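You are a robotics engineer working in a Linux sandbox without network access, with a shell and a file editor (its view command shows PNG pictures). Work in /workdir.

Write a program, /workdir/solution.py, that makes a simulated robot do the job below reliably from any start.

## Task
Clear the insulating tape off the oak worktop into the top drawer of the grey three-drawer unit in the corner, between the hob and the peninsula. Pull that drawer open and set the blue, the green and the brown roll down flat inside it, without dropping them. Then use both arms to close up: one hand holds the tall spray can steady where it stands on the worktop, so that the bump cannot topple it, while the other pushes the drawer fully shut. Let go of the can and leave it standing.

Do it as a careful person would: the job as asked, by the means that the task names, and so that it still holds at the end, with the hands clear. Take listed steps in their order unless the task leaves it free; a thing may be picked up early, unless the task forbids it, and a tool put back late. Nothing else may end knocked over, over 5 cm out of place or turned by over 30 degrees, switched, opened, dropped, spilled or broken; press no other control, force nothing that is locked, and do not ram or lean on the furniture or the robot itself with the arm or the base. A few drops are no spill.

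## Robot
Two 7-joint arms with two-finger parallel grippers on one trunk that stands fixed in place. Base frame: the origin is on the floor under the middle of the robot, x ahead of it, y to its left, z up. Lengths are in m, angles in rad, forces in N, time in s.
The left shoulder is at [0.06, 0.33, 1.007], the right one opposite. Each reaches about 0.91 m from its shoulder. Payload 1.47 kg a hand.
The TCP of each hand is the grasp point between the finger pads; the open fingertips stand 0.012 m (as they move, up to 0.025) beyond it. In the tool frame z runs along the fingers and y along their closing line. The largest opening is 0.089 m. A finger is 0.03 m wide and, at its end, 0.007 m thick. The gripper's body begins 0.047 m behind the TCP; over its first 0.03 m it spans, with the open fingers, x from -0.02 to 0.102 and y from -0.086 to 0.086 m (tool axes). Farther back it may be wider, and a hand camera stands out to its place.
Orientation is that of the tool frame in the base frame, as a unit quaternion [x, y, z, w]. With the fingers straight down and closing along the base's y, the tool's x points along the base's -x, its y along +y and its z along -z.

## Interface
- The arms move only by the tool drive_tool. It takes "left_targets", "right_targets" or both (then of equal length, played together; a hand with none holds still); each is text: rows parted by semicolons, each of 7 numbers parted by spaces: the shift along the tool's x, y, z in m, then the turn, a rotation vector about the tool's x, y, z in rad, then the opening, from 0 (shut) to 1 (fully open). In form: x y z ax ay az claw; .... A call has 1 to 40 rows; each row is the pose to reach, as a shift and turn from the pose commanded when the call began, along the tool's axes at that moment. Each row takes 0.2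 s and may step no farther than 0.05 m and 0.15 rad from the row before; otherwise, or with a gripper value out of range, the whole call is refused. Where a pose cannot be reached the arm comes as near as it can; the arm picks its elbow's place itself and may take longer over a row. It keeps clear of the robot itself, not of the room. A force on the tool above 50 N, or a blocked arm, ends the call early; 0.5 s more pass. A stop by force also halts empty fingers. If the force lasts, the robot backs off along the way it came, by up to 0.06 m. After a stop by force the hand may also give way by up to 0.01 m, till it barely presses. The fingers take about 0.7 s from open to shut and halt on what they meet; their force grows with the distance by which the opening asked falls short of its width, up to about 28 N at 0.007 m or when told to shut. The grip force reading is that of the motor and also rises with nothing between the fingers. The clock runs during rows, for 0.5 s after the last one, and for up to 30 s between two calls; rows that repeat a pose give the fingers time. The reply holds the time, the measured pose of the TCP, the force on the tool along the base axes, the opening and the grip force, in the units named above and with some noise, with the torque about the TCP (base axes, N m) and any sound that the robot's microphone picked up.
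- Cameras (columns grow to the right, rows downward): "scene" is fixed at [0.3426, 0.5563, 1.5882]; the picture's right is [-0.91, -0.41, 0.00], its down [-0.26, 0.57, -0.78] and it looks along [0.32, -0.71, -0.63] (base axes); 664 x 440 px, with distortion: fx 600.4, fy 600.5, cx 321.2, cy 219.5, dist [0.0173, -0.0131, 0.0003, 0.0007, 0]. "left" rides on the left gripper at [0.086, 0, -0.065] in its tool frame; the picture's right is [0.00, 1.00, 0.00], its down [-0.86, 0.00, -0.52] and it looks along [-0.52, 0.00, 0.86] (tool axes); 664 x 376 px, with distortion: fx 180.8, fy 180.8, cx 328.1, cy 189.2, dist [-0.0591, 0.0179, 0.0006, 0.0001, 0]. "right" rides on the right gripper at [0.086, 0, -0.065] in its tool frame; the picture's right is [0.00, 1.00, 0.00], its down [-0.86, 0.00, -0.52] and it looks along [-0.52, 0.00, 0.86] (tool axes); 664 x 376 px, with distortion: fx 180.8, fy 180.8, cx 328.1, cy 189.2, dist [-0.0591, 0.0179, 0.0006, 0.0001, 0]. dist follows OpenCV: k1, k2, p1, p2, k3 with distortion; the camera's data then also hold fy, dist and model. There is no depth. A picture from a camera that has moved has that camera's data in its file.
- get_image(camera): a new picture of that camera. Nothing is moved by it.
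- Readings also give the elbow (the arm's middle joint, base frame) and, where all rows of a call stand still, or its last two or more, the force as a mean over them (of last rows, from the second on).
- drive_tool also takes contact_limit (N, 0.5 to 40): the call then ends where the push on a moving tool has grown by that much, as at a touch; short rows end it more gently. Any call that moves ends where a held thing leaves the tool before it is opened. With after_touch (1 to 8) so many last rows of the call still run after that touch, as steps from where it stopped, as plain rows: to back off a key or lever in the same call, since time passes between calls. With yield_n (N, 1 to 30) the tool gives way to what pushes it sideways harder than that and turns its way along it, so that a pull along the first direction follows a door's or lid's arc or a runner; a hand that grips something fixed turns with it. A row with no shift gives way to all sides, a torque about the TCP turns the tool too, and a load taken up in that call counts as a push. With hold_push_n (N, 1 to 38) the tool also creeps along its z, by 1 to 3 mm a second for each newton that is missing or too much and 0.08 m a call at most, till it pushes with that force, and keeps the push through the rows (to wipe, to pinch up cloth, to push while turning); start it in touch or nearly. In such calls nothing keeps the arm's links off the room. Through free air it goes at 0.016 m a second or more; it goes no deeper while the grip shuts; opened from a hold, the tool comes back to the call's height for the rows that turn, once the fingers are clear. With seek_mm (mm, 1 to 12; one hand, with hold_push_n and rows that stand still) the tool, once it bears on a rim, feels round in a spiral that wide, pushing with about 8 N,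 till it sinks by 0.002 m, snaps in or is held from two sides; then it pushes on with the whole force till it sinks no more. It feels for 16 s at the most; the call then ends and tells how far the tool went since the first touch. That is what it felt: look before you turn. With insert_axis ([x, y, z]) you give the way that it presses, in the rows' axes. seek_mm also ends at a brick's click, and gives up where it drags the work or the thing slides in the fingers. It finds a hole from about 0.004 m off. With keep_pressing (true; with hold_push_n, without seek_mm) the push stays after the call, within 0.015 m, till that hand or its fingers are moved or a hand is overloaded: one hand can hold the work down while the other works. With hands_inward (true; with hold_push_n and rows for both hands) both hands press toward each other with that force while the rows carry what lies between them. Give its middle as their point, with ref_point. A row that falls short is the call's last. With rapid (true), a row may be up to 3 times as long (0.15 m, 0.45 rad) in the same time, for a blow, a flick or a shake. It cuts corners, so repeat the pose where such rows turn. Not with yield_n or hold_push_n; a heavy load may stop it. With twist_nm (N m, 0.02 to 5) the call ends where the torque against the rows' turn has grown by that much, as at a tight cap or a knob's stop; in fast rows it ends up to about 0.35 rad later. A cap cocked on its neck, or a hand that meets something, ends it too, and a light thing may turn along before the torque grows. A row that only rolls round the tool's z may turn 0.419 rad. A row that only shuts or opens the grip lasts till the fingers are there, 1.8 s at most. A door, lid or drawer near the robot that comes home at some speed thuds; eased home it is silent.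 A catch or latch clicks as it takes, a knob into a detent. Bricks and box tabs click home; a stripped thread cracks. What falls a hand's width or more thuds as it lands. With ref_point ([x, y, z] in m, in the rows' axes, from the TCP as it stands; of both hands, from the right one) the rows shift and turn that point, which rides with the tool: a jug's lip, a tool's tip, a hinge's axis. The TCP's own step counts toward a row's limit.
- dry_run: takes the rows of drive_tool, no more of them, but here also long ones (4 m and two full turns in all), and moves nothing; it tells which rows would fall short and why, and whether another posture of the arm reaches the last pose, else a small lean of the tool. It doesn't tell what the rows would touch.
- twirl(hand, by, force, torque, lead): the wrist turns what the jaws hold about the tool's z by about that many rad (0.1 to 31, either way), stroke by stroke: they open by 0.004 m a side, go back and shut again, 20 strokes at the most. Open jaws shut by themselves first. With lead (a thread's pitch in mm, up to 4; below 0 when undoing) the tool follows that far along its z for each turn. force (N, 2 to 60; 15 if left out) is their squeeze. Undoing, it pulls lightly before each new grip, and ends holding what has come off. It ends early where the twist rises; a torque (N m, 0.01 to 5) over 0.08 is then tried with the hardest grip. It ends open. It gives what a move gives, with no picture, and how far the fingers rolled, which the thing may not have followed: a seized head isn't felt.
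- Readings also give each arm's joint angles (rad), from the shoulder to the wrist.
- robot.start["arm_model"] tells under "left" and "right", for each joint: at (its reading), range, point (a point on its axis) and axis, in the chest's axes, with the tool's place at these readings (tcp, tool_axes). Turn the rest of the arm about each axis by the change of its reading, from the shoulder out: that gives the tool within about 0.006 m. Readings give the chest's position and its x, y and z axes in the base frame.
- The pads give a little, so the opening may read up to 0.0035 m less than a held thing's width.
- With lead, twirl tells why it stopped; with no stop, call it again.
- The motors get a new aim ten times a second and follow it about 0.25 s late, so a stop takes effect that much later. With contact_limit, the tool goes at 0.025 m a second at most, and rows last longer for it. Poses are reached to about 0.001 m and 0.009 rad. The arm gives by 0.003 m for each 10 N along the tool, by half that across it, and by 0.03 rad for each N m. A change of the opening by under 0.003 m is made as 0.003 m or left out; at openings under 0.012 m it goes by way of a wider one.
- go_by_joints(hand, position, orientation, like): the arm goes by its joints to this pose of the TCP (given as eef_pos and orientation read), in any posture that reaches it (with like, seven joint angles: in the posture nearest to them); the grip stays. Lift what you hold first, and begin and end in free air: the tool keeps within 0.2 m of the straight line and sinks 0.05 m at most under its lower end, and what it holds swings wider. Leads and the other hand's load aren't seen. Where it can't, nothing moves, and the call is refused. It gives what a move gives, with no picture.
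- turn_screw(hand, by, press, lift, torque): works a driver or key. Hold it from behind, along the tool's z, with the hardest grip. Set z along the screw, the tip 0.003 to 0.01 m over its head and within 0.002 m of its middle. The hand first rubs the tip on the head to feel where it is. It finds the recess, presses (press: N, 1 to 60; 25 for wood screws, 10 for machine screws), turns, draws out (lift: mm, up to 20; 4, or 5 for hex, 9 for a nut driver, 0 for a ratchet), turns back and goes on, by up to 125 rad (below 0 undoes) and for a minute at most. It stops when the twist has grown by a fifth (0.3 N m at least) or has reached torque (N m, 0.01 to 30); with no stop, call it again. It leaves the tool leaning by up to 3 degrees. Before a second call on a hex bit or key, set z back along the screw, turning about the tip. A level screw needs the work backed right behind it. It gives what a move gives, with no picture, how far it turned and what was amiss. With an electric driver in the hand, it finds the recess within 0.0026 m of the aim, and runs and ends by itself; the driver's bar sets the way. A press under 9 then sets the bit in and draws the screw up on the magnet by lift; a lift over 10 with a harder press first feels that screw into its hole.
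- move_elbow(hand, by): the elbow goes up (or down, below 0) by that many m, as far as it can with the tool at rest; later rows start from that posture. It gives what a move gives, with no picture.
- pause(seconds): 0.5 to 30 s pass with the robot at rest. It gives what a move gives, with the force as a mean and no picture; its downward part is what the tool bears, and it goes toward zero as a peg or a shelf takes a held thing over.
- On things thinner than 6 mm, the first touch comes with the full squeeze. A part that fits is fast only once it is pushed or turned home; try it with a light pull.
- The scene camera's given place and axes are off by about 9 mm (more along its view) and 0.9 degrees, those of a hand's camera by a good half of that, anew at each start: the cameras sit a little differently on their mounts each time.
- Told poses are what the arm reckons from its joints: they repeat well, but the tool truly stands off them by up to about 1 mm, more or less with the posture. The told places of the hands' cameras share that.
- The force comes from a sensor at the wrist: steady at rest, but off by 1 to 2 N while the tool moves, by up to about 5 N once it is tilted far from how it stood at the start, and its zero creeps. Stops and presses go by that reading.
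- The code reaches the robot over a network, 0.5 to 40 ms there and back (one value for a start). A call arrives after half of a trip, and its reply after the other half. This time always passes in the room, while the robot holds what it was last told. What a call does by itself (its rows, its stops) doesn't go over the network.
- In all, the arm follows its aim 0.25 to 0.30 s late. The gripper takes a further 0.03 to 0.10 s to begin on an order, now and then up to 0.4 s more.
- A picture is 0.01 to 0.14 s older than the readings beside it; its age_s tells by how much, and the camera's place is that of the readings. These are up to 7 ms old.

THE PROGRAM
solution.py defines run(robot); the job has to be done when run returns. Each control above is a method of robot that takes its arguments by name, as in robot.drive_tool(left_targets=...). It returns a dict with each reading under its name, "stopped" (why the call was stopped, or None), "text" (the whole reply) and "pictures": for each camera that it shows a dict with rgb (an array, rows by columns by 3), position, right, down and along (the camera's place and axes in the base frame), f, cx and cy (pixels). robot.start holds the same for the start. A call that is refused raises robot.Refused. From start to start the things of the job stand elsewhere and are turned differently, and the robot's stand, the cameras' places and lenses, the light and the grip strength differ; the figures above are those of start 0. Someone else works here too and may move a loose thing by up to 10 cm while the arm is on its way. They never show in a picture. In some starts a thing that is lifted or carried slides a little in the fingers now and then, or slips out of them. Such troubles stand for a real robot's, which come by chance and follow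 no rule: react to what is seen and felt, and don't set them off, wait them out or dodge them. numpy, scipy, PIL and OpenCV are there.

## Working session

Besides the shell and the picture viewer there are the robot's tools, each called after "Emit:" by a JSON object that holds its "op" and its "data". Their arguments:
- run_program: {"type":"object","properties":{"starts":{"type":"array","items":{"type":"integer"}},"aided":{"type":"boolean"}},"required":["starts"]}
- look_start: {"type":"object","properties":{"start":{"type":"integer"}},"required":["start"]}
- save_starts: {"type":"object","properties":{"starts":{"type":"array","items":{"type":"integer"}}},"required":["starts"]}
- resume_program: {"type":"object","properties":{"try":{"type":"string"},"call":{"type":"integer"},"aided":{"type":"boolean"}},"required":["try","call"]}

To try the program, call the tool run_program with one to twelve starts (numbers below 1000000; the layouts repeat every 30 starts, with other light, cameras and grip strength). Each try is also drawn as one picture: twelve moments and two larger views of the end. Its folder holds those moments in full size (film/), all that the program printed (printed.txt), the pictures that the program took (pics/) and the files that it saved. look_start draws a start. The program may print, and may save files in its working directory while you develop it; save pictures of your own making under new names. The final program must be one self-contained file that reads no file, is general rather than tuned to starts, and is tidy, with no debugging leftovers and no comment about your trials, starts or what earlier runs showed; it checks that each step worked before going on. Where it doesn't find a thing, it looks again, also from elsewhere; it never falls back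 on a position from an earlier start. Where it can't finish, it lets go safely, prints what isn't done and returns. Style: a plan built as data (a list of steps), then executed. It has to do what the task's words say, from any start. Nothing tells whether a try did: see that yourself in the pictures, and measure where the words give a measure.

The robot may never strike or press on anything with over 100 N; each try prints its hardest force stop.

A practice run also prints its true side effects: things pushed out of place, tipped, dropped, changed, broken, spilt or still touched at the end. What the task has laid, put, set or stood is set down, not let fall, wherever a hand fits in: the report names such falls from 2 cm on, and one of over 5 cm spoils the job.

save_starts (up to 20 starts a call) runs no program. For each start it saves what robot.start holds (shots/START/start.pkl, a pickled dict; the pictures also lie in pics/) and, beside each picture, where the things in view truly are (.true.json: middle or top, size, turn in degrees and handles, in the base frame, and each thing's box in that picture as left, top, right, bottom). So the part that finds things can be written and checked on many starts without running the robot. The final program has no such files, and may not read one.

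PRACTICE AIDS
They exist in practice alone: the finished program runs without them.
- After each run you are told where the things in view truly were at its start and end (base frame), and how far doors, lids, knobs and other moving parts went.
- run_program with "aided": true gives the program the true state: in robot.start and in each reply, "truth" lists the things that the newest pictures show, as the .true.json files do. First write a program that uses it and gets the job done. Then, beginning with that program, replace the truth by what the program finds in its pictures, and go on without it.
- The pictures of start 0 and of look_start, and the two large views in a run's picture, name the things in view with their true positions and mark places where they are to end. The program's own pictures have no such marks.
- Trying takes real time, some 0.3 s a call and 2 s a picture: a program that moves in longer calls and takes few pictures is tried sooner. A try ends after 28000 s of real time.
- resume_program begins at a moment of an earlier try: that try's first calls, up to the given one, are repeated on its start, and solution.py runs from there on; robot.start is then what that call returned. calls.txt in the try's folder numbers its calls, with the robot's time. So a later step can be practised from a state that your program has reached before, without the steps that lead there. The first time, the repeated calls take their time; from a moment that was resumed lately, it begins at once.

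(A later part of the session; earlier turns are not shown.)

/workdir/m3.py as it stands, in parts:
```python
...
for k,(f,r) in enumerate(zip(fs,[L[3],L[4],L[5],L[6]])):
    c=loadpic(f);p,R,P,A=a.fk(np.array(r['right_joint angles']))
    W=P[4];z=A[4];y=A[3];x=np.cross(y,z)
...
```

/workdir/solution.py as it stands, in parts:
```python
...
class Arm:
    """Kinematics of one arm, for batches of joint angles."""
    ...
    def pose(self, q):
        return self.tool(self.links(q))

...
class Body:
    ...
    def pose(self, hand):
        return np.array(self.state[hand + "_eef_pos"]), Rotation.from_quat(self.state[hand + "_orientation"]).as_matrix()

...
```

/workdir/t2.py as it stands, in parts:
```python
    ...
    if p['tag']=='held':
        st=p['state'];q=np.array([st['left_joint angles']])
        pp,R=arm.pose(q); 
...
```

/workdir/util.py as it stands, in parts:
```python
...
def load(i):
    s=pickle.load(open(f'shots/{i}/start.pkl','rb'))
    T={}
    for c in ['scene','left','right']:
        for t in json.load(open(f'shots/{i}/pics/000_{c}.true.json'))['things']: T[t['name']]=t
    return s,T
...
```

```bash
cd /workdir; cat p4_job.py
```

```text
DRAWER_TRAVEL = 0.30
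CARRY_HEIGHT = WORKTOP_TOP + 0.045  # of a carried roll's middle
LOOSE = 2 * ROLL_RADIUS + 0.009     # the opening that lets a roll go
CHEAP_MOVE = 6.0                    # a way to move a roll that costs less needs no rival


def grasp_pose(xy, floor, heading, tilt, roll):
    """The TCP poses that have the lowest corners of the pads beside a lying roll, just off the floor."""
    tip, R = fingertip(2 * ROLL_RADIUS - 0.002), attitude(heading, tilt, roll)
    ahead = tip * np.sin(tilt) - 0.015 * np.cos(tilt) + 0.015 * (1 - tilt / (np.pi / 4))
    above = floor + 0.0035 + tip * np.cos(tilt) + 0.015 * np.sin(tilt)
    return xy @ np.eye(2, 3) - ahead[:, None] * level(heading) + above[:, None] * UP, R


def shifted(legs, shift):
    return [leg._replace(p=leg.p + shift) for leg in legs]


class Job:
    """The steps of the job. Each raises Trouble unless it has seen or felt that it worked."""

    def __init__(self, robot):
        self.body = Body(robot)
        self.eyes = Eyes(robot, self.body)
        self.rng = self.body.rng
        self.room = None
        self.parked = {}    # where each hand was last drawn back to
        self.laid = set()   # the rolls that were set down on the drawer's floor
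        self.holder = None  # the hand on the can, and its way back

    def uniform(self, low, high, count):
        return self.rng.uniform(low, high, count)

    def enter(self, options, tries=4):
        """Go to where the best option that can be got to begins, and return that option."""
        for option in sorted(options, key=lambda option: option.cost)[:tries]:
            if self.body.travel(option.hand, option.q, option.legs[0].width):
                return option
        return None

    def still_clear(self, hand, legs):
        """Whether the legs can be followed from where the arm is, by what is known now."""
        return self.body.rehearse(hand, self.body.q(hand)[None], legs, spare=0.002)[0].min() >= 0

    # Looking

    def view_options(self, hand, places, target, cost):
        """Poses that have the hand's camera at one of the places and a point in sight, clear of the fingers."""
        count, sight = len(places), target - places
        slant = np.arccos(-sight[:, 2] / length(sight))
        spin = self.uniform(-1, 1, count) * np.where(slant < 0.6, np.pi, 0.5)
        R = attitude(np.arctan2(sight[:, 1], sight[:, 0]), slant, spin)
        R = R @ Rotation.from_rotvec(self.uniform(0.15, 0.45, (count, 1)) * (0, 1, 0)).as_matrix()
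        return self.body.options(hand, [Leg(places - R @ HAND_CAMERA, R, FULL_OPENING)], cost)

    def park(self, hand):
        """Draw a hand back, high beside its shoulder, with the worktop in its camera's sight."""
        arm, count = self.body.arms[hand], 600
        if hand in self.parked and length(self.body.pose(hand)[0] - self.parked[hand]) < 0.01:
            return
        heading = arm.side * self.uniform(0.0, 1.1, count)
        places = arm.shoulder + self.uniform(0.15, 0.32, (count, 1)) * level(heading)
        places += self.uniform(0.3, 0.45, (count, 1)) * UP
        target = self.room.point(0.1, 0.1, WORKTOP_TOP)
        if not self.enter(self.view_options(hand, places, target, np.abs(heading - arm.side * 0.7))):
            raise Trouble(f"the {hand} hand could not draw back")
        self.parked[hand] = self.body.pose(hand)[0]

    def look_down_on(self, target, spread=0.1):
        """Look at a point from above with the nearer hand. Returns that hand, or None if neither can."""
        for hand in self.body.nearest_hands(target):
            self.park(OTHER[hand])
            places = target + self.rng.normal(0, (spread, spread, 0.03), (1500, 3)) + 0.38 * UP
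            if self.enter(self.view_options(hand, places, target, 4 * length((places - target)[:, :2]))):
                self.eyes.look()
                return hand
        return None

    def seek(self, name):
        """Make sure that a thing is where it is believed to be, looking from elsewhere if need be."""
        room = self.room
        self.eyes.look()
        places = [room.point(0.18, left, WORKTOP_TOP) for left in (0.15, -0.1, 0.35)]
        if name in ROLLS and room.out:
            places.insert(0, room.point(-room.out / 2, -0.05, DRAWER_FLOOR))
        if name in room.posts:
            places.insert(0, np.r_[room.posts[name].xy, room.posts[name].bottom])
        for place in places:
            if name in self.eyes.seen:
                return
            self.look_down_on(place)
        if name not in self.eyes.seen:
            raise Trouble(f"the {TITLES[name]} was not found")

    def find_counter(self):
        body = self.body
        for turn in (0.0, 0.8, -1.6):
            for hand in HANDS if turn else ():
                p, R = body.aims[hand]
                body.line(hand, p, about_up(turn) @ R)
            self.room = body.room = self.eyes.find_counter()
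            if self.room:
                return
        raise Trouble("the drawer unit was not found")

    def survey(self):
        self.eyes.look()
        self.look_down_on(self.room.point(0.15, 0.14, WORKTOP_TOP))
        for name in ("can", *ROLLS):
            if name not in self.room.posts:
                self.seek(name)

    # Opening the drawer

    def travel_wanted(self):
        """How far the drawer may come out and still keep clear of the robot's stand."""
        outs = np.arange(0.1, DRAWER_TRAVEL + 0.001, 0.005)
        front = self.room.point(PANEL_FACE - outs[:, None], np.linspace(-1, 1, 21) * PANEL_HALF_WIDTH, 0)
        fouls = ((front[..., 0] < PLATE_FRONT + 0.01) & (np.abs(front[..., 1]) < PLATE_HALF_WIDTH + 0.01)).any(1)
        return outs[~fouls].max(initial=0.1)

    def knob_options(self, hand, start=None, count=1500):
        room, wanted = self.room, self.travel_wanted()
        R = attitude(room.heading, self.uniform(0.8, 1.35, count), np.pi * (self.rng.random(count) < 0.7))
        if start is not None:
            R = np.broadcast_to(self.body.aims[hand][1], R.shape)
        out = np.minimum(wanted, np.maximum(room.out, self.uniform(0.125, wanted + 0.1, count)))
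        grip = room.point(PANEL_FACE - 0.004 - tip_reach(2 * KNOB_RADIUS, R, room.inward), 0, KNOB_HEIGHT)
        here, pulled, touch = grip - room.out * room.inward, grip - out[:, None] * room.inward, ("knob", "panel")
        legs = [Leg(here - 0.07 * room.inward, R, FULL_OPENING), Leg(here, R, 0.065, touch),
                Leg(pulled, R, 2 * KNOB_RADIUS, touch, out),
                Leg(pulled - 0.035 * R[..., 2] + 0.02 * UP, R, 0.065, touch)]
        return self.body.options(hand, legs, 4 * (wanted - out) + 0.3 * (out < wanted), start)

    def pull_knob(self):
        body, room = self.body, self.room
        for hand in ("right", "right", "left", "right", "left"):
            self.park(OTHER[hand])
            if not self.enter(self.knob_options(hand)) or not self.eyes.see_knob(hand):
                continue
            options = self.knob_options(hand, body.q(hand))
            if not options:
                continue
            approach, grip, pull, leave = options[0].legs
            body.line(hand, grip.p - 0.025 * room.inward, grip.R)
            body.grip(hand, grip.width)
            if room.out == 0:
                # Touching the shut drawer's front tells exactly where the counter is.
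                if body.line(hand, grip.p + 0.025 * room.inward, contact_limit=4):
                    body.line(hand, approach.p)
                    continue
                p, R = body.pose(hand)
                deeper = room.local(p)[0] + tip_reach(grip.width, R, room.inward) - PANEL_FACE
                LOGF(f"panel deeper {deeper}")
                self.eyes.feel_counter(deeper)
                grip = grip._replace(p=grip.p + deeper * room.inward)
            body.line(hand, grip.p, speed=0.04)
            body.grip(hand, 0, rows=5, yield_n=3)
            if body.holds(hand, KNOB_RADIUS):
                begin = body.pose(hand)[0]
                body.line(hand, begin - (pull.out - room.out) * room.inward, speed=0.06, yield_n=8)
                if body.holds(hand, KNOB_RADIUS):
                    room.out += (begin - body.pose(hand)[0]) @ room.inward
            body.grip(hand, leave.width)
            body.line(hand, body.pose(hand)[0] + leave.p - pull.p)
            self.eyes.see_drawer()
            if room.out > 0.115:
                return
        raise Trouble("the drawer did not come open")

    def hook_options(self, hand, count=2000):
        room, wanted = self.room, self.travel_wanted()
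        R = attitude(room.heading + np.pi / 2 * self.rng.integers(0, 4, count), 0.0)
        left, behind = self.uniform(-0.17, 0.17, count), PANEL_BACK + tip_reach(0.0, R, -room.inward)
        height, play = DRAWER_RIM + 0.012 + fingertip(0.0), 0.012

        def at(out, slack, rise):
            return room.point(behind - out + slack, left, height + rise)
        legs = [Leg(at(room.out, play, 0.09), R, 0.0), Leg(at(room.out, play, 0), R, 0.0),
                Leg(at(wanted, 0, 0), R, 0.0, ("panel",), wanted), Leg(at(wanted, play, 0), R, 0.0, ("panel",)),
                Leg(at(wanted, play, 0.09), R, 0.0)]
        return self.body.options(hand, legs, 2 * np.abs(left))

    def draw_wide(self):
        """Where the arm cannot follow the knob far enough, draw the drawer on from behind its front."""
        body, room = self.body, self.room
        for hand in ("right", "left", "right", "left"):
            if room.out > self.travel_wanted() - 0.02:
                return
            self.park(OTHER[hand])
            option = self.enter(self.hook_options(hand))
            if not option:
                continue
            above, behind, pull, free, rise = option.legs
            body.line(hand, above.p, above.R)
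            if body.line(hand, behind.p, contact_limit=6):
                body.line(hand, pull.p, speed=0.06)
                room.out = max(room.out, pull.out - (body.pose(hand)[0] - pull.p) @ room.inward)
                body.line(hand, body.pose(hand)[0] + free.p - pull.p)
            body.line(hand, np.r_[body.pose(hand)[0][:2], rise.p[2]])
            self.eyes.see_drawer()
        if room.out < 0.2:
            raise Trouble("the drawer could not be drawn wide enough")

    def inspect_drawer(self):
        room = self.room
        for _ in range(3):
            hand = self.look_down_on(room.point((DRAWER_FRONT - room.out) / 2, -0.02, DRAWER_FLOOR), 0.05)
            if hand and self.eyes.map_drawer(hand):
                return
        raise Trouble("there was no view into the drawer")

    # Stowing the rolls

    def grasp_options(self, name, hand, count=10000):
        post = self.room.posts[name]
        away = post.xy - self.body.arms[hand].shoulder[:2]
        heading = np.arctan2(away[1], away[0]) + self.rng.normal(0, self.rng.choice([0.4, 2.0], count))
        tilt = self.uniform(0, 1.15, count)
        width = self.rng.choice([FULL_OPENING, 0.081, 0.075], count)
        p, R = grasp_pose(post.xy, post.bottom, heading, tilt, 0.0)
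        above = p - self.uniform(0.0, 0.07, (count, 1)) * R[..., 2] + self.uniform(0.045, 0.07, (count, 1)) * UP
        legs = [Leg(above, R, width), Leg(p, R, width, (name, "worktop", "floor"))]
        if post.bottom < WORKTOP_TOP:
            legs.insert(0, Leg(above + (WORKTOP_TOP - post.bottom) * UP, R, width))
        return self.body.options(hand, legs, 1.2 * tilt ** 3 + 25 * (FULL_OPENING - width))

    def floor_spots(self, count):
        """Random places for a roll's middle on the part of the drawer's floor that stands out."""
        room, side = self.room, DRAWER_HALF_WIDTH - ROLL_RADIUS
        inward = self.uniform(DRAWER_FRONT + ROLL_RADIUS - room.out, 0.03, count)
        return room.point(inward, self.uniform(-side, side, count), DRAWER_FLOOR + ROLL_HEIGHT / 2)

    def upright_places(self, name, count=8000):
        """Spots, tool axes and gaps with which an upright hand could set a roll on the drawer's floor."""
        spots, heading = self.floor_spots(count), self.uniform(-np.pi, np.pi, count)
        p, R = grasp_pose(spots[:, :2], DRAWER_FLOOR, heading, np.zeros(count), 0.0)
        held, gaps = ((spots[0] - p[0]) @ R[0], R[0].T), np.full(count, AMPLE)
        for rise in (0.0, 0.04, 0.08, 0.12):
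            free = gaps >= 0
            if free.any():
                balls = hand_balls(p[free] + rise * UP, R[free], LOOSE, held)
                gaps[free] = np.minimum(gaps[free], self.room.gap(*balls, ("floor", name)))
        order = np.argsort(-gaps)[:(gaps >= 0).sum()]
        cells = np.round(np.c_[spots[order, :2] / 0.012, heading[order] % np.pi / 0.8])
        keep = order[np.sort(np.unique(cells, axis=0, return_index=True)[1])][:350]
        return spots[keep], R[keep], gaps[keep]

    def room_left(self, name, spots, places):
        """With a roll on each of the spots, the gap that the rolls still to come can be given."""
        others, R, gaps = places
        to_come = len(set(ROLLS) - self.laid - {name})
        if not to_come or not len(others):
            return np.full(len(spots), AMPLE)

        def gap_beside(lying):
            offset = np.einsum("jca,jab->jcb", lying - others[:, None], R)[..., :2]
            fingers = length(np.maximum(0, np.abs(offset) - (0.015, LOOSE / 2 + 0.009)))
            return np.minimum(gaps[:, None], np.minimum(fingers, length(offset) - ROLL_RADIUS) - ROLL_RADIUS - 0.005)
        second = gap_beside(spots).T.astype(np.float32)
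        if to_come == 1:
            return second.max(1)
        third = gap_beside(others).astype(np.float32)
        return np.array([np.minimum(np.minimum(row, row[:, None]), third).max() for row in second])

    def nearer_spots(self, name, places, count):
        """Random places on the worktop, and how awkward it would be to stow a roll from each."""
        room = self.room
        spots = room.point(self.uniform(0.06, 0.25, count), self.uniform(-0.3, 0.33, count), WORKTOP_TOP + ROLL_HEIGHT / 2)
        goal = places[0].mean(0) if len(places[0]) else room.origin
        shoulder = self.body.arms[self.body.nearest_hands(goal)[0]].shoulder
        cost = 15 * np.maximum(0, length((spots - shoulder)[:, :2]) - 0.62)
        for other, post in room.posts.items():
            if other != name and post.bottom == WORKTOP_TOP:
                cost += 25 * np.maximum(0, (0.2 if other == "can" else 0.12) - length(spots[:, :2] - post.xy))
        return spots, cost

    def carry_options(self, name, hand, q, held, places, into_drawer, count=12000):
        """Ways to carry a level roll from a posture to a free spot, in the drawer or nearer on the worktop."""
        body, room, (middle, _) = self.body, self.room, held
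        (p,), (R,) = body.arms[hand].pose(q[None])
        here, turn = p + R @ middle, self.uniform(-2.8, 2.8, count)
        spot, cost = (self.floor_spots(count), 0.0) if into_drawer else self.nearer_spots(name, places, count)
        cost = cost + 0.1 * np.abs(turn)
< truncated lines 285-312 >
... * np.clip(share + self.rng.normal(0, 0.3, count), 0, 1)
        legs = [leg(lifted, np.zeros(count), 2 * ROLL_RADIUS, "floor", "worktop"), leg(via, via_turn, 2 * ROLL_RADIUS),
                leg(over, turn[index], 2 * ROLL_RADIUS), *landing(index)]
        return body.options(hand, legs, cost, q, batch=150)

    def held_pose(self, name, p, R):
        """Where a lying roll is in the frame of a tool that grips it at this pose."""
        post = self.room.posts[name]
        return (np.r_[post.xy, post.bottom + ROLL_HEIGHT / 2] - p) @ R * (1, 0, 1), R.T

    def plan_move(self, name, places, detour):
        """Grasps of a roll, each with its carry: into the drawer or else, at an extra cost, to a nearer spot."""
        moves, grasps = [], {}
        for into_drawer in (True, False):
            for hand in self.body.nearest_hands(self.room.posts[name].xy):
                if hand not in grasps:
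                    self.park(OTHER[hand])
                    found = self.grasp_options(name, hand)
                    grasps[hand] = found[:2] + found[2::max(1, len(found) // 4)]
                for grasp in grasps[hand]:
                    held = self.held_pose(name, *grasp.legs[-1][:2])
                    for carry in self.carry_options(name, hand, grasp.q_end, held, places, into_drawer)[:1]:
                        cost = grasp.cost + carry.cost + (0.0 if into_drawer else detour)
                        LOGF(f"  plan {hand} {into_drawer} tilt {np.arccos(-grasp.legs[-1].R[2,2]):.2f} {grasp.cost:.2f} {carry.cost:.2f}")
                        moves.append(grasp._replace(cost=cost, then=carry))
                    if len(moves) > 1 and min(move.cost for move in moves) < CHEAP_MOVE:
                        return moves
        return moves

    def pick(self, name, move):
        """Go down round a roll, watching it, and grip it. If that fails, the hand comes up again empty."""
        body, room, hand = self.body, self.room, move.hand
        planned = room.posts[name].xy
        self.eyes.look()
        shift = np.r_[room.posts[name].xy - planned, 0]
        legs = shifted(move.legs, shift)
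        if name not in self.eyes.seen or length(shift) > 0.03 or not self.still_clear(hand, legs):
            LOGF(f"not as planned {name} {shift} {name in self.eyes.seen}")
            return False
        body.line(hand, legs[0].p, legs[0].R)
        if all(body.line(hand, leg.p, contact_limit=5) for leg in legs[1:]):
            self.eyes.look()
            rest = np.r_[room.posts[name].xy - planned, 0] - shift
            LOGF(f"rest {rest} {name in self.eyes.seen}")
            if name in self.eyes.seen and length(rest) < 0.012:
                if length(rest) > 0.003:
                    body.line(hand, legs[-1].p + rest, contact_limit=5)
                body.grip(hand, 0)
                if body.holds(hand, ROLL_RADIUS):
                    body.held[hand] = self.held_pose(name, *body.pose(hand))
                    self.eyes.forget(name)
                    return True
                body.grip(hand, legs[-1].width)
        LOGF(f"missed {name}")
        for leg in legs[-2::-1]:
            body.line(hand, np.r_[body.pose(hand)[0][:2], leg.p[2]] if leg is legs[-2] else leg.p)
        return False

    def set_down(self, name, carry):
        """Carry the held roll and set it down by touch. If something is in the way, it comes back up with it."""
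        body, hand = self.body, carry.hand
        lift, via, over, low, spot = carry.legs
        for leg in (lift, via, over):
            if not body.line(hand, leg.p, leg.R, speed=0.08) or not body.holds(hand, ROLL_RADIUS):
                return False
            if leg is not via and self.eyes.see_held(hand, name) > 0.004:
                return False
        if body.line(hand, low.p, contact_limit=6) and not body.line(hand, spot.p - 0.012 * UP, contact_limit=4):
            p, R = body.pose(hand)
            LOGF(f"touched {p - spot.p}")
            if body.holds(hand, ROLL_RADIUS) and p[2] - spot.p[2] < 0.012:
                middle = p + R @ body.held[hand][0]
                body.grip(hand, LOOSE)
                body.held[hand] = None
                self.eyes.expect(name, middle[:2], DRAWER_FLOOR if middle[2] < WORKTOP_TOP else WORKTOP_TOP)
                body.line(hand, low.p, speed=0.05)
                body.line(hand, over.p, speed=0.08)
                return True
        LOGF("blocked")
        if body.pose(hand)[0][2] < low.p[2]:
            body.line(hand, low.p, speed=0.05)
        body.line(hand, over.p, speed=0.08)
        return False

    def carry(self, name, move, places):
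        """Bring the held roll to where the move was to take it, or to the next best place."""
        body, hand, planned = self.body, move.hand, move.then
        into_drawer = planned.legs[-1].p[2] < WORKTOP_TOP
        for attempt in range(6):
            if not body.holds(hand, ROLL_RADIUS):
                LOGF("slipped")
                body.held[hand] = None
                return
            options = self.carry_options(name, hand, body.q(hand), body.held[hand], places, into_drawer and attempt < 4)
            if attempt == 0 and self.still_clear(hand, planned.legs):
                options = sorted(options + [planned._replace(cost=planned.cost + 0.3)], key=lambda option: option.cost)
            options = options or self.carry_options(name, hand, body.q(hand), body.held[hand], places, False)
            if options and self.set_down(name, options[0]):
                if self.room.posts[name].bottom == DRAWER_FLOOR:
                    self.laid.add(name)
                return
        self.lay_down(hand)

    def lay_down(self, hand):
        """Lower what a hand holds till it rests on something, and let go of it there."""
        body = self.body
        p = body.pose(hand)[0]
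        body.line(hand, np.r_[p[:2], DRAWER_FLOOR], contact_limit=4)
        body.grip(hand, LOOSE)
        body.held[hand] = None
        body.line(hand, np.r_[p[:2], max(p[2], CARRY_HEIGHT + 0.03)], speed=0.08)

    def lies_in_drawer(self, name):
        """Whether a roll was last seen on the drawer's floor, beside the other things there and not on them."""
        post = self.room.posts.get(name)
        return post is not None and post.bottom == DRAWER_FLOOR and all(
            length(other.xy - post.xy) > other.radius + ROLL_RADIUS - 0.008
            for other in self.room.posts.values() if other is not post and other.bottom == DRAWER_FLOOR)

    def stow(self, name, last_chance):
        """Set a roll down in the drawer. One that cannot be got at now is left for a last chance."""
        detour, fruitless = 2.5, 0
        for _ in range(12):
            self.seek(name)
            if not self.lies_in_drawer(name):
                self.laid.discard(name)
            if name in self.laid:
                return
            places = self.upright_places(name)
            move = self.enter(self.plan_move(name, places, detour))
            if not move:
                fruitless += 1
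                if fruitless == 2:
                    break
                post = self.room.posts[name]
                self.look_down_on(np.r_[post.xy, post.bottom])
            elif self.pick(name, move):
                self.carry(name, move, places)
                detour += 2.5 * (move.then.legs[-1].p[2] > WORKTOP_TOP)
        if self.lies_in_drawer(name):
            self.laid.add(name)
        elif last_chance:
            raise Trouble(f"the {TITLES[name]} could not be put in the drawer")

    def check_rolls(self):
        for hand in HANDS:
            self.park(hand)
        self.eyes.look()
        for name in ROLLS:
            if name not in self.laid or not self.lies_in_drawer(name):
                self.stow(name, last_chance=True)

    # Closing up

    def can_options(self, hand, count=6000):
        xy = self.room.posts["can"].xy
        heading, tilt = self.uniform(-np.pi, np.pi, count), self.uniform(0.7, 1.6, count)
        R = attitude(heading, tilt, np.pi * self.rng.integers(0, 2, count))
        height, run_up = self.uniform(0.075, CAN_LID - 0.018, count), self.uniform(0.09, 0.16, count)
        p = np.r_[xy, WORKTOP_TOP] + height[:, None] * UP - self.uniform(0, 0.008, (count, 1)) * level(heading)
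        before = p - run_up[:, None] * level(heading) + self.uniform(0, 0.05, (count, 1)) * UP
        legs = [Leg(before, R, FULL_OPENING), Leg(p, R, FULL_OPENING, ("can",))]
        return self.body.options(hand, legs, 0.5 * np.abs(tilt - 1.4) + 4 * (0.16 - run_up))

    def close_in_on_can(self, option):
        """Come up to the can in short steps, looking at it after each. False if it is no longer there to take."""
        body, room, hand = self.body, self.room, option.hand
        planned, (front, grasp) = room.posts["can"].xy, option.legs
        shares, aim = np.linspace(0, 1, int(length(grasp.p - front.p) / 0.025) + 2), front.p
        for share in (*shares, 1.0):
            self.eyes.look((hand,) if share else CAMERAS)
            shift = np.r_[room.posts["can"].xy - planned, 0]
            LOGF(f"can shift {shift} {'can' in self.eyes.seen}")
            lost = "can" not in self.eyes.seen and length(grasp.p - aim) > 0.05
            if lost or length(shift) > 0.025 or not (share or self.still_clear(hand, shifted(option.legs, shift))):
                return False
            aim = front.p + share * (grasp.p - front.p)
            if not body.line(hand, aim + shift, grasp.R, speed=0.04):
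                return False
        return True

    def hold_can(self):
        body, room = self.body, self.room
        for attempt in range(7):
            self.seek("can")
            hand = ("left", "left", "left", "right")[attempt % 4]
            self.park(OTHER[hand])
            option = self.enter(self.can_options(hand))
            if not option:
                continue
            front, grasp = option.legs
            if self.close_in_on_can(option):
                body.grip(hand, 0)
                if body.holds(hand, CAN_RADIUS):
                    self.holder = (hand, front.p - grasp.p)
                    return
                body.grip(hand, FULL_OPENING)
            back = Leg(front.p, front.R, FULL_OPENING, ("can",))
            if self.still_clear(hand, [back]):
                body.line(hand, back.p, speed=0.05)
        raise Trouble("the can could not be taken hold of")

    def push_options(self, hand, count=6000):
        room = self.room
        heading, roll = room.heading + self.rng.normal(0, 0.25, count), np.pi / 2 * self.rng.integers(0, 4, count)
        tilt_end = self.uniform(0.8, 1.4, count)
        tilt = np.where(self.rng.random(count) < 0.4, tilt_end, self.uniform(0.2, tilt_end, count))
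        left, height = self.uniform(-0.2, 0.2, count), self.uniform(0.76, 0.845, count)

        def at(out, tilt, slack=0.0):
            R = attitude(heading, tilt, roll)
            tip = room.point(PANEL_FACE - out - slack, left, height)
            return tip - tip_reach(0.0, R, room.inward)[:, None] * room.inward - fingertip(0.0) * R[..., 2:, 2] * UP, R
        touch, ease = ("panel",), min(0.03, room.out)
        legs = [Leg(*at(room.out, tilt, 0.025), 0.0), Leg(*at(room.out, tilt), 0.0, touch),
                Leg(*at(ease, tilt_end), 0.0, touch, ease), Leg(*at(0.0, tilt_end), 0.0, touch, 0.0),
                Leg(*at(0.0, tilt_end, 0.06), 0.0, touch)]
        return self.body.options(hand, legs, 2 * np.abs(left) + 0.5 * (tilt_end - tilt) + np.abs(heading - room.heading))

    def push_shut(self):
        body, room = self.body, self.room
        for name in [name for name, post in room.posts.items() if post.bottom == DRAWER_FLOOR]:
            self.eyes.forget(name)
        for _ in range(4):
            hand = OTHER[self.holder[0]]
            option = self.enter(self.push_options(hand))
            if not option or not body.holds(self.holder[0], CAN_RADIUS):
                self.release_can()
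                self.hold_can()
                continue
            front, touch, near, home, away = option.legs
            body.line(hand, touch.p, touch.R, speed=0.04)
            body.line(hand, near.p, near.R, speed=0.06)
            for force in (12, 25, 38):
                stopped = not body.line(hand, home.p + 0.012 * room.inward, contact_limit=force)
                room.out = max(0.0, (home.p - body.pose(hand)[0]) @ room.inward)
                LOGF(f"pushed {force} {stopped} {(home.p - body.pose(hand)[0]) @ room.inward}")
                if stopped and room.out < 0.002:
                    break
            body.line(hand, body.pose(hand)[0] + away.p - home.p)
            self.eyes.see_drawer()
            if room.out < 0.003:
                return
        raise Trouble("the drawer is not fully shut")

    def release_can(self):
        body, (hand, back) = self.body, self.holder
        body.grip(hand, FULL_OPENING)
        if body.width(hand) < 2 * CAN_RADIUS + 0.01:
            body.grip(hand, FULL_OPENING, rows=5)
        self.holder = None
        body.line(hand, body.aims[hand][0] + back, speed=0.05)

    def withdraw(self):
        for hand in HANDS:
            self.park(hand)
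        self.seek("can")

    def let_go(self):
        """After trouble: set down or release whatever is held, and draw back if that can be done."""
        try:
            if self.holder:
                self.release_can()
            for hand in HANDS:
                if self.body.held[hand] is not None:
                    self.lay_down(hand)
                elif self.body.openings[hand] == 0 and self.body.width(hand) > 0.005:
                    self.body.grip(hand, min(FULL_OPENING, self.body.width(hand) + 0.02))
            for hand in HANDS if self.room else ():
                self.park(hand)
        except (Trouble, self.body.robot.Refused) as trouble:
            print(f"Could not draw back: {trouble}.")


PLAN = [
    ("find the drawer unit", Job.find_counter, ()),
    ("find the rolls and the can", Job.survey, ()),
    ("pull the drawer open by its knob", Job.pull_knob, ()),
    ("draw the drawer wide", Job.draw_wide, ()),
    ("look for room in the drawer", Job.inspect_drawer, ()),
    *((f"set the {name} roll in the drawer", Job.stow, (name, False)) for name in ROLLS),
    ("get every roll to lie in the drawer", Job.check_rolls, ()),
    ("hold the spray can", Job.hold_can, ()),
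    ("push the drawer shut", Job.push_shut, ()),
    ("let go of the can", Job.release_can, ()),
    ("draw both hands back and see the can standing", Job.withdraw, ()),
]


def run(robot):
    job = Job(robot)
    for number, (what, step, arguments) in enumerate(PLAN):
        try:
            LOGF("== " + what)
            step(job, *arguments)
        except (Trouble, robot.Refused) as trouble:
            job.let_go()
            print(f"Stopped: {trouble}. Not done: " + "; ".join(entry[0] for entry in PLAN[number:]) + ".")
            return
    print("Done.")
```

```bash
cd /workdir; cat util.py ds.py; ls runs/010_start32 runs/010_start32/pics | head -120; cat runs/010_start32/pics/000_scene.json
```

```text
import pickle,json,numpy as np,cv2
from scipy.spatial.transform import Rotation as Rot
def load(i):
    s=pickle.load(open(f'shots/{i}/start.pkl','rb'))
    T={}
    for c in ['scene','left','right']:
        for t in json.load(open(f'shots/{i}/pics/000_{c}.true.json'))['things']: T[t['name']]=t
    return s,T
def loadpic(p):
    d=json.load(open(p.replace('.png','.json')))
    d={k:(np.array(v) if isinstance(v,list) else v) for k,v in d.items()}
    d['rgb']=cv2.imread(p)[:,:,::-1].copy()
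    return d
def proj(c,P):
    P=np.asarray(P,float); d=P-c['position']
    x=d@c['right'];y=d@c['down'];z=d@c['along']
    z=np.where(z>1e-3,z,np.nan)
    x=x/z;y=y/z;k1,k2,p1,p2,k3=c['dist'];r=x*x+y*y
    g=1+k1*r+k2*r*r+k3*r**3
    return np.stack([c['f']*(x*g+2*p1*x*y+p2*(r+2*x*x))+c['cx'],c['fy']*(y*g+p1*(r+2*y*y)+2*p2*x*y)+c['cy']],-1)
def warp(c,O,A,B,ra,rb,res):
    a=np.arange(ra[0],ra[1],res);b=np.arange(rb[0],rb[1],res)
    P=np.array(O)+a[None,:,None]*np.array(A)+b[:,None,None]*np.array(B)
    uv=np.nan_to_num(proj(c,P),nan=-1).astype(np.float32)
    return cv2.remap(c['rgb'][:,:,::-1],uv[...,0],uv[...,1],cv2.INTER_CUBIC)
def grid(im,ra,rb,res,step):
    im=im.copy()
    for a in np.arange(np.ceil(ra[0]/step),ra[1]/step)*step:
        x=int(round((a-ra[0])/res)); im[::3,min(x,im.shape[1]-1)]=(0,255,0); cv2.putText(im,f'{a*100:.0f}',(x+1,10),0,0.35,(0,0,255),1)
    for b in np.arange(np.ceil(rb[0]/step),rb[1]/step)*step:
        y=int(round((b-rb[0])/res)); im[min(y,im.shape[0]-1),::3]=(0,255,0); cv2.putText(im,f'{b*100:.0f}',(0,y-1),0,0.35,(0,0,255),1)
    return im
def frame(T):
    d=T['upper corner drawer']; n=-np.array(d['axis'],float); n/=np.linalg.norm(n)
    return np.array(d['handles'][0])*[1,1,0],n,np.array([-n[1],n[0],0])
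from util import *
import pickle,glob,re,os
def run_pics(d):
    P=pickle.load(open(d+'/pics.pkl','rb'))
    fs=sorted(f for f in glob.glob(d+'/pics/*.png') if not os.path.basename(f).startswith('000'))
    assert len(fs)==len(P),(d,len(fs),len(P))
    for f,p in zip(fs,P):
        assert f.endswith(p['camera']+'.png')
        p['file']=f;p['start']=int(d.split('start')[1])
        p['T']={t['name']:t for t in p['truth']}
    return P
def all_pics(pat='runs/00[789]_*'):
    return [p for d in sorted(glob.glob(pat)) for p in run_pics(d)]
runs/010_start32:
calls.pkl
calls.txt
film
film.png
pics
printed.txt
solution.py
start.pkl
trace.txt

runs/010_start32/pics:
000_left.json
000_left.png
000_right.json
000_right.png
000_scene.json
000_scene.png
001_left.json
001_left.png
002_right.json
002_right.png
003_scene.json
003_scene.png
010_left.json
010_left.png
011_right.json
011_right.png
012_scene.json
012_scene.png
018_right.json
018_right.png
029_left.json
029_left.png
030_right.json
030_right.png
031_scene.json
031_scene.png
040_left.json
040_left.png
041_right.json
041_right.png
042_scene.json
042_scene.png
043_left.json
043_left.png
044_left.json
044_left.png
045_right.json
045_right.png
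046_scene.json
046_scene.png
051_left.json
051_left.png
052_right.json
052_right.png
053_scene.json
053_scene.png
056_left.json
056_left.png
057_right.json
057_right.png
058_scene.json
058_scene.png
061_left.json
061_left.png
065_left.json
065_left.png
073_left.json
073_left.png
074_right.json
074_right.png
075_scene.json
075_scene.png
076_left.json
076_left.png
077_right.json
077_right.png
078_scene.json
078_scene.png
082_left.json
082_left.png
083_right.json
083_right.png
084_scene.json
084_scene.png
087_left.json
087_left.png
088_right.json
088_right.png
089_scene.json
089_scene.png
092_left.json
092_left.png
096_left.json
096_left.png
104_left.json
104_left.png
105_right.json
105_right.png
106_scene.json
106_scene.png
107_left.json
107_left.png
108_right.json
108_right.png
109_scene.json
109_scene.png
114_left.json
114_left.png
115_right.json
115_right.png
116_scene.json
116_scene.png
119_left.json
119_left.png
120_right.json
120_right.png
121_scene.json
121_scene.png
{"position": [0.6726, -0.2941, 1.6831], "right": [0.9609, 0.2767, 0.0], "down": [0.1933, -0.6711, -0.7157], "along": [-0.1981, 0.6878, -0.6984], "f": 552.6, "cx": 321.2, "cy": 219.5, "fy": 552.6, "dist": [0.0173, -0.0131, 0.0003, 0.0007, 0], "model": "radial", "age_s": 0.092}
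```

```bash
cd /workdir; sed -n 283,314p p4_job.py; grep -n go_by runs/010_start32/calls.txt | cut -c1-420 | head -20; grep -n -B3 -A3 "50 N\|force" runs/010_start32/trace.txt | cut -c1-330 | tail -30
```

```text
        spot, cost = (self.floor_spots(count), 0.0) if into_drawer else self.nearer_spots(name, places, count)
        cost = cost + 0.1 * np.abs(turn)

        def leg(place, turn, width, *touch):
            axes = about_up(turn) @ R
            return Leg(place - axes @ middle, axes, width, (name, *touch), held=held)

        def landing(index):
            return [leg(spot[index] + 0.03 * UP, turn[index], LOOSE), leg(spot[index], turn[index], LOOSE, "floor", "worktop")]
        index = body.sift(hand, landing(slice(None))[::-1], cost)[:500]
        if not len(index):
            return []
        if into_drawer:
            left = self.room_left(name, spot[index], places)
            cost[index] += 1.5 * tightness(left) + 6 * (left < 0)

        count = 4000
        index = self.rng.choice(index, count)
        back = self.uniform(0, 0.03, (count, 1)) * self.rng.integers(0, 2, (count, 1)) * R[:, 2] * (1, 1, 0)
        lifted = np.r_[here[:2], max(here[2], CARRY_HEIGHT)] - back
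        over = np.c_[spot[index, :2] + self.rng.normal(0, 0.03 * into_drawer, (count, 2)), np.full(count, CARRY_HEIGHT)]
        share = self.uniform(0, 1, count)
        via = lifted + share[:, None] * (over - lifted) + self.rng.normal(0, 0.06, (count, 3)) * (1, 1, 0)
        via[:, 2] += 0.2 * self.uniform(0, 1, count) ** 4
        # Should the roll slip, there ought to be worktop or drawer under it.
        way = room.local(np.concatenate([np.linspace(lifted, via, 8), np.linspace(via, over, 8)]))
        safe = (way[..., 0] > 0.03) | ((np.abs(way[..., 1]) < 0.2) & (way[..., 0] > DRAWER_FRONT + 0.03 - room.out))
        cost = (cost[index] + length(via - lifted) + length(over - via) + 3 * (via[:, 2] - lifted[:, 2])
                + 2 * length((over - spot[index])[:, :2]) + 1.5 * ~safe.all(0))
        via_turn = turn[index] * np.clip(share + self.rng.normal(0, 0.3, count), 0, 1)
        legs = [leg(lifted, np.zeros(count), 2 * ROLL_RADIUS, "floor", "worktop"), leg(via, via_turn, 2 * ROLL_RADIUS),
                leg(over, turn[index], 2 * ROLL_RADIUS), *landing(index)]
4:4 1.7 s go_by_joints
5:5 3.3 s go_by_joints
6:6 4.9 s go_by_joints
7:7 6.8 s go_by_joints
8:8 8.6 s go_by_joints
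12:12 10.7 s go_by_joints
13:13 13.0 s go_by_joints
14:14 15.5 s go_by_joints
15:15 17.9 s go_by_joints
29:29 39.6 s go_by_joints
30:30 41.7 s go_by_joints
31:31 43.5 s go_by_joints
32:32 45.8 s go_by_joints
33:33 47.8 s go_by_joints
41:41 55.6 s go_by_joints
42:42 57.4 s go_by_joints
43:43 58.8 s go_by_joints
70:70 97.4 s go_by_joints
97:97 134.1 s go_by_joints
98:98 136.1 s go_by_joints
--
80-[  308] l t112.1 loc[-0.135, -0.151, 0.97] e[-1.3, -0.9, -0.7] F[-0.2, 0.0, -0.5] w0.0616 q[1.52, 0.69, -1.41, 1.7, 0.65, 1.37, 1.68]  
81-[  309]    eyes#21 see_held ('left', 'green') -> 0.0 seen ['can'] out 0.269 brown[0.264, -0.068] can[0.109, 0.194] blue[-0.083, -0.105]
82-[  332] l t120.2 loc[-0.134, -0.151, 0.783] e[-1.0, 0.3, -0.1] F[0.2, 0.3, -0.5] w0.0616 q[1.39, 0.9, -1.12, 1.88, 0.92, 1.02, 1.55]  
83:[  339] l t122.3 loc[-0.134, -0.152, 0.753] e[-0.0, 0.1, 11.8] F[0.2, 0.4, 0.6] w0.0616 q[1.35, 0.94, -1.05, 1.88, 0.96, 0.97, 1.53] stopped in row 2 (left hand): the force on the tool changed by as much as was asked; the commanded pose now lies on the row's line, as far along as th 
84-[  339] touched [-2.31866890e-05  1.33241826e-04 -2.00050138e-04]
85-[  342] l t123.3 loc[-0.134, -0.152, 0.753] e[0.0, -0.1, 0.0] F[0.3, 0.3, 0.1] w0.0707 q[1.35, 0.94, -1.05, 1.88, 0.96, 0.97, 1.53]  
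86-[  342]    eyes#22 expect green -> None seen ['can'] out 0.269 brown[0.264, -0.068] can[0.109, 0.194] blue[-0.083, -0.105] green[-0.134, -0.152]
--
107-[  423] l t151.9 loc[-0.065, 0.077, 0.974] e[0.3, 0.2, 0.5] F[0.1, 0.2, -0.5] w0.0616 q[1.66, 1.22, -1.97, 2.18, 0.74, 1.58, 1.26]  
108-[  424]    eyes#29 see_held ('left', 'brown') -> 0.0 seen ['can'] out 0.269 can[0.109, 0.194] blue[-0.083, -0.105] green[-0.134, -0.151]
109-[  445] l t160.1 loc[-0.067, 0.072, 0.786] e[-0.2, 0.2, -0.1] F[-0.2, 0.6, -0.1] w0.0616 q[1.66, 1.34, -1.52, 2.36, 1.13, 1.27, 1.29]  
110:[  452] l t162.3 loc[-0.067, 0.072, 0.756] e[-0.1, -0.1, 11.7] F[-0.1, 0.4, 0.3] w0.0616 q[1.64, 1.36, -1.44, 2.36, 1.2, 1.23, 1.29] stopped in row 2 (left hand): the force on the tool changed by as much as was asked; the commanded pose now lies on the row's line, as far along as th 
111-[  452] touched [-5.78835319e-05 -1.26740861e-04 -3.00287861e-04]
112-[  454] l t163.3 loc[-0.067, 0.072, 0.756] e[0.0, 0.0, 0.0] F[-0.1, 0.3, 0.1] w0.0707 q[1.64, 1.36, -1.44, 2.36, 1.2, 1.23, 1.29]  
113-[  454]    eyes#30 expect brown -> None seen ['can'] out 0.269 can[0.109, 0.194] blue[-0.083, -0.105] green[-0.134, -0.151] brown[-0.066, 0.073]
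--
160-[  535] r t194.5 loc[-0.697, -0.372, 1.319] e[0.2, 0.5, -0.4] F[-0.4, 0.2, 0.4] w0.0 q[0.24, -0.42, -1.14, 1.82, 1.1, 2.22, -1.82]  
161-[  542] r t197.0 loc[-0.424, -0.516, 1.076] e[-0.0, 0.2, -0.4] F[-0.2, 0.6, 0.0] w0.0 q[0.54, -0.13, -0.78, 2.07, 0.85, 0.89, -1.1]  
162-[  548] r t199.2 loc[-0.257, -0.418, 1.03] e[0.3, 0.2, -0.3] F[0.1, 0.4, 0.4] w0.0 q[0.89, 0.15, -0.48, 2.32, 0.59, -0.45, -0.38]  
163:[  554] r t201.2 loc[-0.29, -0.408, 0.935] e[138.9, -87.7, -22.7] F[-0.8, 1.5, 1.2] w0.0 q[1.5, 0.6, -1.07, 2.44, 0.52, -0.49, 0.62] stopped (right hand): the force on the tool passed its limit at 50 N (the readings are from after the stop); the commanded pose is now the measured on 
164-[  562] r t203.9 loc[-0.231, -0.287, 0.993] e[0.2, 0.9, -0.2] F[-0.3, 0.6, 0.6] w0.0 q[1.47, 0.55, -0.9, 2.48, 0.32, -1.0, -0.87]  
165-[  567] r t205.8 loc[-0.338, -0.204, 0.844] e[-0.0, -0.2, -0.7] F[-0.2, 0.9, 0.6] w0.0 q[1.5, 0.67, -0.74, 2.83, 0.19, -1.18, -1.8]  
166-[  571] r t207.6 loc[-0.292, -0.099, 0.832] e[0.0, -0.1, -0.3] F[-0.3, 0.2, 0.6] w0.0 q[1.49, 0.76, -0.66, 2.68, -0.0, -1.28, -2.66]  
167-[  575] r t208.9 loc[-0.268, -0.1, 0.832] e[0.3, -0.5, -0.2] F[-0.6, 0.8, 0.3] w0.0 q[1.47, 0.77, -0.66, 2.6, -0.03, -1.22, -2.66]  
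168-[  593] r t213.5 loc[-0.03, -0.099, 0.833] e[-0.7, -0.9, -0.0] F[-3.1, -2.6, 0.3] w0.0 q[1.18, 1.06, -0.58, 1.68, -0.19, -0.66, -2.5]  
169:[  603] r t215.8 loc[0.002, -0.1, 0.834] e[-8.2, -8.7, 0.8] F[-1.6, -0.8, 1.3] w0.0 q[1.12, 1.12, -0.55, 1.51, -0.22, -0.58, -2.47] stopped in row 2 (right hand): the force on the tool changed by as much as was asked; the commanded pose now lies on the row's line, as far along as t ['heard: click']
170-[  603] pushed 12 True -5.321153364388541e-05
171-[  607] r t216.9 loc[-0.058, -0.1, 0.833] e[0.5, -0.1, -0.6] F[-0.5, 0.9, 0.6] w0.0 q[1.24, 1.01, -0.62, 1.82, -0.17, -0.74, -2.5]  
172-[  610]    eyes#48 see_drawer () -> None seen ['can'] out 0.000 can[0.11, 0.193]
```

```bash
cd /workdir; head -30 runs/010_start32/calls.txt; head -30 runs/010_start32/trace.txt | cut -c1-200; ls runs | tr '\n' ' '; grep -c refused runs/0*/trace.txt | grep -v ':0'
```

```text
1 0.1 s get_image
2 0.1 s get_image
3 0.1 s get_image
4 1.7 s go_by_joints
5 3.3 s go_by_joints
6 4.9 s go_by_joints
7 6.8 s go_by_joints
8 8.6 s go_by_joints
9 8.6 s get_image
10 8.6 s get_image
11 8.7 s get_image
12 10.7 s go_by_joints
13 13.0 s go_by_joints
14 15.5 s go_by_joints
15 17.9 s go_by_joints
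16 17.9 s get_image
17 19.4 s drive_tool
18 20.4 s drive_tool
19 22.6 s drive_tool
20 24.2 s drive_tool
21 26.2 s drive_tool
22 31.3 s drive_tool
23 32.9 s drive_tool
24 34.1 s drive_tool
25 34.1 s get_image
26 34.2 s get_image
27 34.2 s get_image
28 37.9 s drive_tool
29 39.6 s go_by_joints
30 41.7 s go_by_joints
[    0] == find the drawer unit
[    0] == find the rolls and the can
[    3]    eyes#1 look () -> None seen ['blue', 'brown', 'can', 'green'] out 0.000 blue[0.256, 0.202] green[0.238, 0.081] brown[0.263, -0.068] can[0.107, 0.194]
[    7] r t1.7 loc[-0.497, -0.253, 1.265] e[-0.2, -1.3, 0.1] F[0.2, 0.7, -0.1] w0.0889 q[0.66, -0.55, -0.42, 1.74, 0.27, 1.71, -1.71]  
[   10] r t3.3 loc[-0.73, -0.34, 1.291] e[0.1, -0.2, -0.7] F[0.0, 0.6, -0.1] w0.0889 q[-0.06, -0.54, -0.9, 1.86, 0.86, 2.17, -1.65]  
[   13] r t4.9 loc[-0.695, -0.406, 1.32] e[0.3, 0.2, -0.1] F[-0.2, 0.7, 0.2] w0.0889 q[0.69, -0.52, -1.33, 1.54, 0.84, 2.12, -1.89]  
[   17] l t6.8 loc[0.031, 0.191, 1.186] e[0.4, 0.1, 0.1] F[0.2, 0.7, -0.2] w0.0889 q[-0.85, -0.37, 0.43, 1.77, 0.02, 1.6, 1.63]  
[   23] l t8.6 loc[0.077, 0.12, 1.204] e[0.8, -0.2, -0.7] F[-0.4, 0.6, -0.6] w0.0889 q[-0.65, -0.2, 0.45, 1.63, -0.16, 1.46, 0.76]  
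[   27]    eyes#2 look () -> None seen ['blue', 'brown', 'can', 'green'] out 0.000 blue[0.256, 0.202] green[0.238, 0.081] brown[0.263, -0.068] can[0.107, 0.194]
[   27] == pull the drawer open by its knob
[   30] l t10.7 loc[-0.097, 0.242, 1.384] e[-0.2, 0.5, 0.5] F[-0.3, 0.5, -1.0] w0.0889 q[-0.88, -0.57, 0.26, 1.31, 0.12, 1.98, 1.74]  
[   36] r t13.0 loc[-0.338, -0.416, 1.154] e[0.3, 0.8, -0.7] F[0.3, 0.6, 0.6] w0.0889 q[0.88, -0.0, -0.88, 1.65, 0.5, 1.26, -2.1]  
[   40] r t15.5 loc[-0.104, -0.173, 0.941] e[1.0, -1.0, 0.2] F[-0.4, 0.4, 0.2] w0.0889 q[1.17, 0.48, -0.5, 1.78, 0.09, 0.39, -2.27]  
[   44] r t17.9 loc[-0.072, -0.0, 0.78] e[0.4, 0.3, 0.6] F[-0.1, 0.4, 0.3] w0.0889 q[1.29, 0.94, -0.46, 1.75, -0.27, -0.33, -2.47]  
[   46]    eyes#3 see_knob ('right',) -> True seen ['blue', 'brown', 'can', 'green'] out 0.000 blue[0.256, 0.202] green[0.238, 0.081] brown[0.263, -0.068] can[0.107, 0.194]
[   49] r t19.4 loc[-0.027, -0.0, 0.779] e[0.3, 0.2, 0.0] F[-0.3, 0.3, 0.3] w0.0889 q[1.17, 1.02, -0.36, 1.52, -0.32, -0.21, -2.47]  
[   51] r t20.4 loc[-0.027, -0.0, 0.779] e[0.0, -0.0, 0.0] F[-0.4, 0.3, 0.4] w0.0647 q[1.17, 1.02, -0.36, 1.52, -0.32, -0.21, -2.47]  
[   55] r t22.6 loc[0.004, -0.001, 0.779] e[-12.5, -14.3, -0.3] F[-0.8, -1.2, 0.1] w0.0647 q[1.08, 1.1, -0.27, 1.33, -0.35, -0.11, -2.5] stopped in row 3 (right hand): the force on the tool changed by
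[   55] panel deeper -0.0013916304509201428
[   55]    eyes#4 feel_counter (np.float64(-0.0013916304509201428),) -> None seen ['blue', 'brown', 'can', 'green'] out 0.000 blue[0.257, 0.202] green[0.239, 0.081] brown[0.264, -0.068] can[0.109, 0.1
[   58] r t24.2 loc[-0.002, 0.002, 0.778] e[-1.1, 1.3, -0.5] F[-0.1, 0.3, 0.3] w0.0647 q[1.11, 1.08, -0.3, 1.37, -0.35, -0.13, -2.48]  
[   65] r t26.2 loc[-0.002, 0.001, 0.779] e F[2.4, -1.7, 0.7] w0.0335 q[1.11, 1.08, -0.3, 1.38, -0.35, -0.13, -2.48]  
[   82] r t31.3 loc[-0.271, 0.001, 0.779] e F[4.6, 1.2, 0.2] w0.0335 q[1.84, 0.74, -0.77, 2.53, -0.05, -0.72, -2.47]  
[   87] r t32.9 loc[-0.272, 0.0, 0.779] e[-0.2, -0.3, 0.1] F[0.0, 0.2, 0.1] w0.0653 q[1.84, 0.74, -0.77, 2.53, -0.05, -0.72, -2.47]  
[   90] r t34.1 loc[-0.299, 0.001, 0.822] e[-0.7, -0.3, 0.1] F[-0.1, 0.5, 0.0] w0.0653 q[2.01, 0.55, -0.91, 2.67, -0.01, -0.65, -2.56]  
[   93]    eyes#5 see_drawer () -> None seen ['blue', 'brown', 'can', 'green'] out 0.269 blue[0.257, 0.202] green[0.239, 0.081] brown[0.264, -0.068] can[0.109, 0.194]
[   93] == draw the drawer wide
[   93] == look for room in the drawer
[  102] r t37.9 loc[-0.298, 0.001, 0.822] e[-0.2, 0.2, -0.0] F[0.0, 0.3, 0.1] w0.0889 q[2.0, 0.54, -0.9, 2.66, -0.02, -0.64, -2.56]  
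[  106] r t39.6 loc[-0.353, -0.013, 0.886] e[-0.5, 0.7, -0.1] F[-0.1, 0.2, 0.2] w0.0889 q[1.7, -0.21, -0.7, 2.65, 0.63, 0.23, -2.53]  
003_start0 004_start1 004_start14 004_start22 005_start28 006_start28 007_start0 008_start1 008_start10 008_start13 008_start22 008_start4 008_start8 009_start11 009_start12 009_start14 009_start15 009_start19 009_start20 009_start21 009_start25 009_start3 009_start6 009_start7 009_start9 010_start32 010_start35 010_start36 010_start40 010_start46 010_start47 010_start52 010_start53 010_start54 010_start56 runs/010_start36/trace.txt:1
```

```bash
cd /workdir; cat > hops.py <<'EOF'
import glob,re,numpy as np,pickle,sys
import solution as S
rows=[]
for d in sorted(glob.glob('runs/010_*')+glob.glob('runs/01[1-9]_*')):
    calls=[l.split() for l in open(d+'/calls.txt') if l.strip()]
    calls=[(float(c[1]),c[3]) for c in calls if len(c)>3]
    st=pickle.load(open(d+'/start.pkl','rb'))
    q={'l':np.array(st['left_joint angles']),'r':np.array(st['right_joint angles'])}
    arms={'l':S.Arm(st,'left'),'r':S.Arm(st,'right')}
    kind={t:k for t,k in calls if k!='get_image'}
    prev={}
    for (t0,k0),(t1,k1) in zip(calls,calls[1:]):
        if k1=='go_by_joints': prev[t1]=(t0,k0)
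    for l in open(d+'/trace.txt'):
        m=re.search(r'\] ([lr]) t([\d.]+) loc(\[.*?\]).* q(\[.*?\])',l)
        if not m: continue
        h,t,qq=m[1],float(m[2]),np.array(eval(m[4]))
        for dt in (0,0.1,-0.1):
            tt=round(t+dt,1)
            if tt in prev:
                p,R=arms[h].pose(np.linspace(q[h],qq,21))
                rows.append((d[5:],t,tt-prev[tt][0],prev[tt][1],h,q[h],qq,np.linalg.norm(np.diff(p,axis=0),axis=1).sum(),'stopped' in l));break
        q[h]=qq
A=[r for r in rows if r[3]=='go_by_joints']
print(len(rows),len(A))
import matplotlib; matplotlib.use('Agg'); import matplotlib.pyplot as plt
fig,ax=plt.subplots(1,2,figsize=(13,6))
for r in rows:
    c='b' if r[3]=='go_by_joints' else 'r'
    ax[0].plot(np.abs(r[6]-r[5]).max(),r[2],c+'.');ax[1].plot(r[7],r[2],c+'.')
ax[0].set_ylim(0,6);ax[1].set_ylim(0,6)
plt.savefig('v/hops.png',dpi=70)
EOF
python hops.py
```

```text
365 246Traceback (most recent call last):
  File "/workdir/hops.py", line 26, in <module>
    import matplotlib; matplotlib.use('Agg'); import matplotlib.pyplot as plt
    ^^^^^^^^^^^^^^^^^
ModuleNotFoundError: No module named 'matplotlib'
```

View /workdir/v/hops.png

```text
The path /workdir/v/hops.png does not exist. Please provide a valid path.
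```

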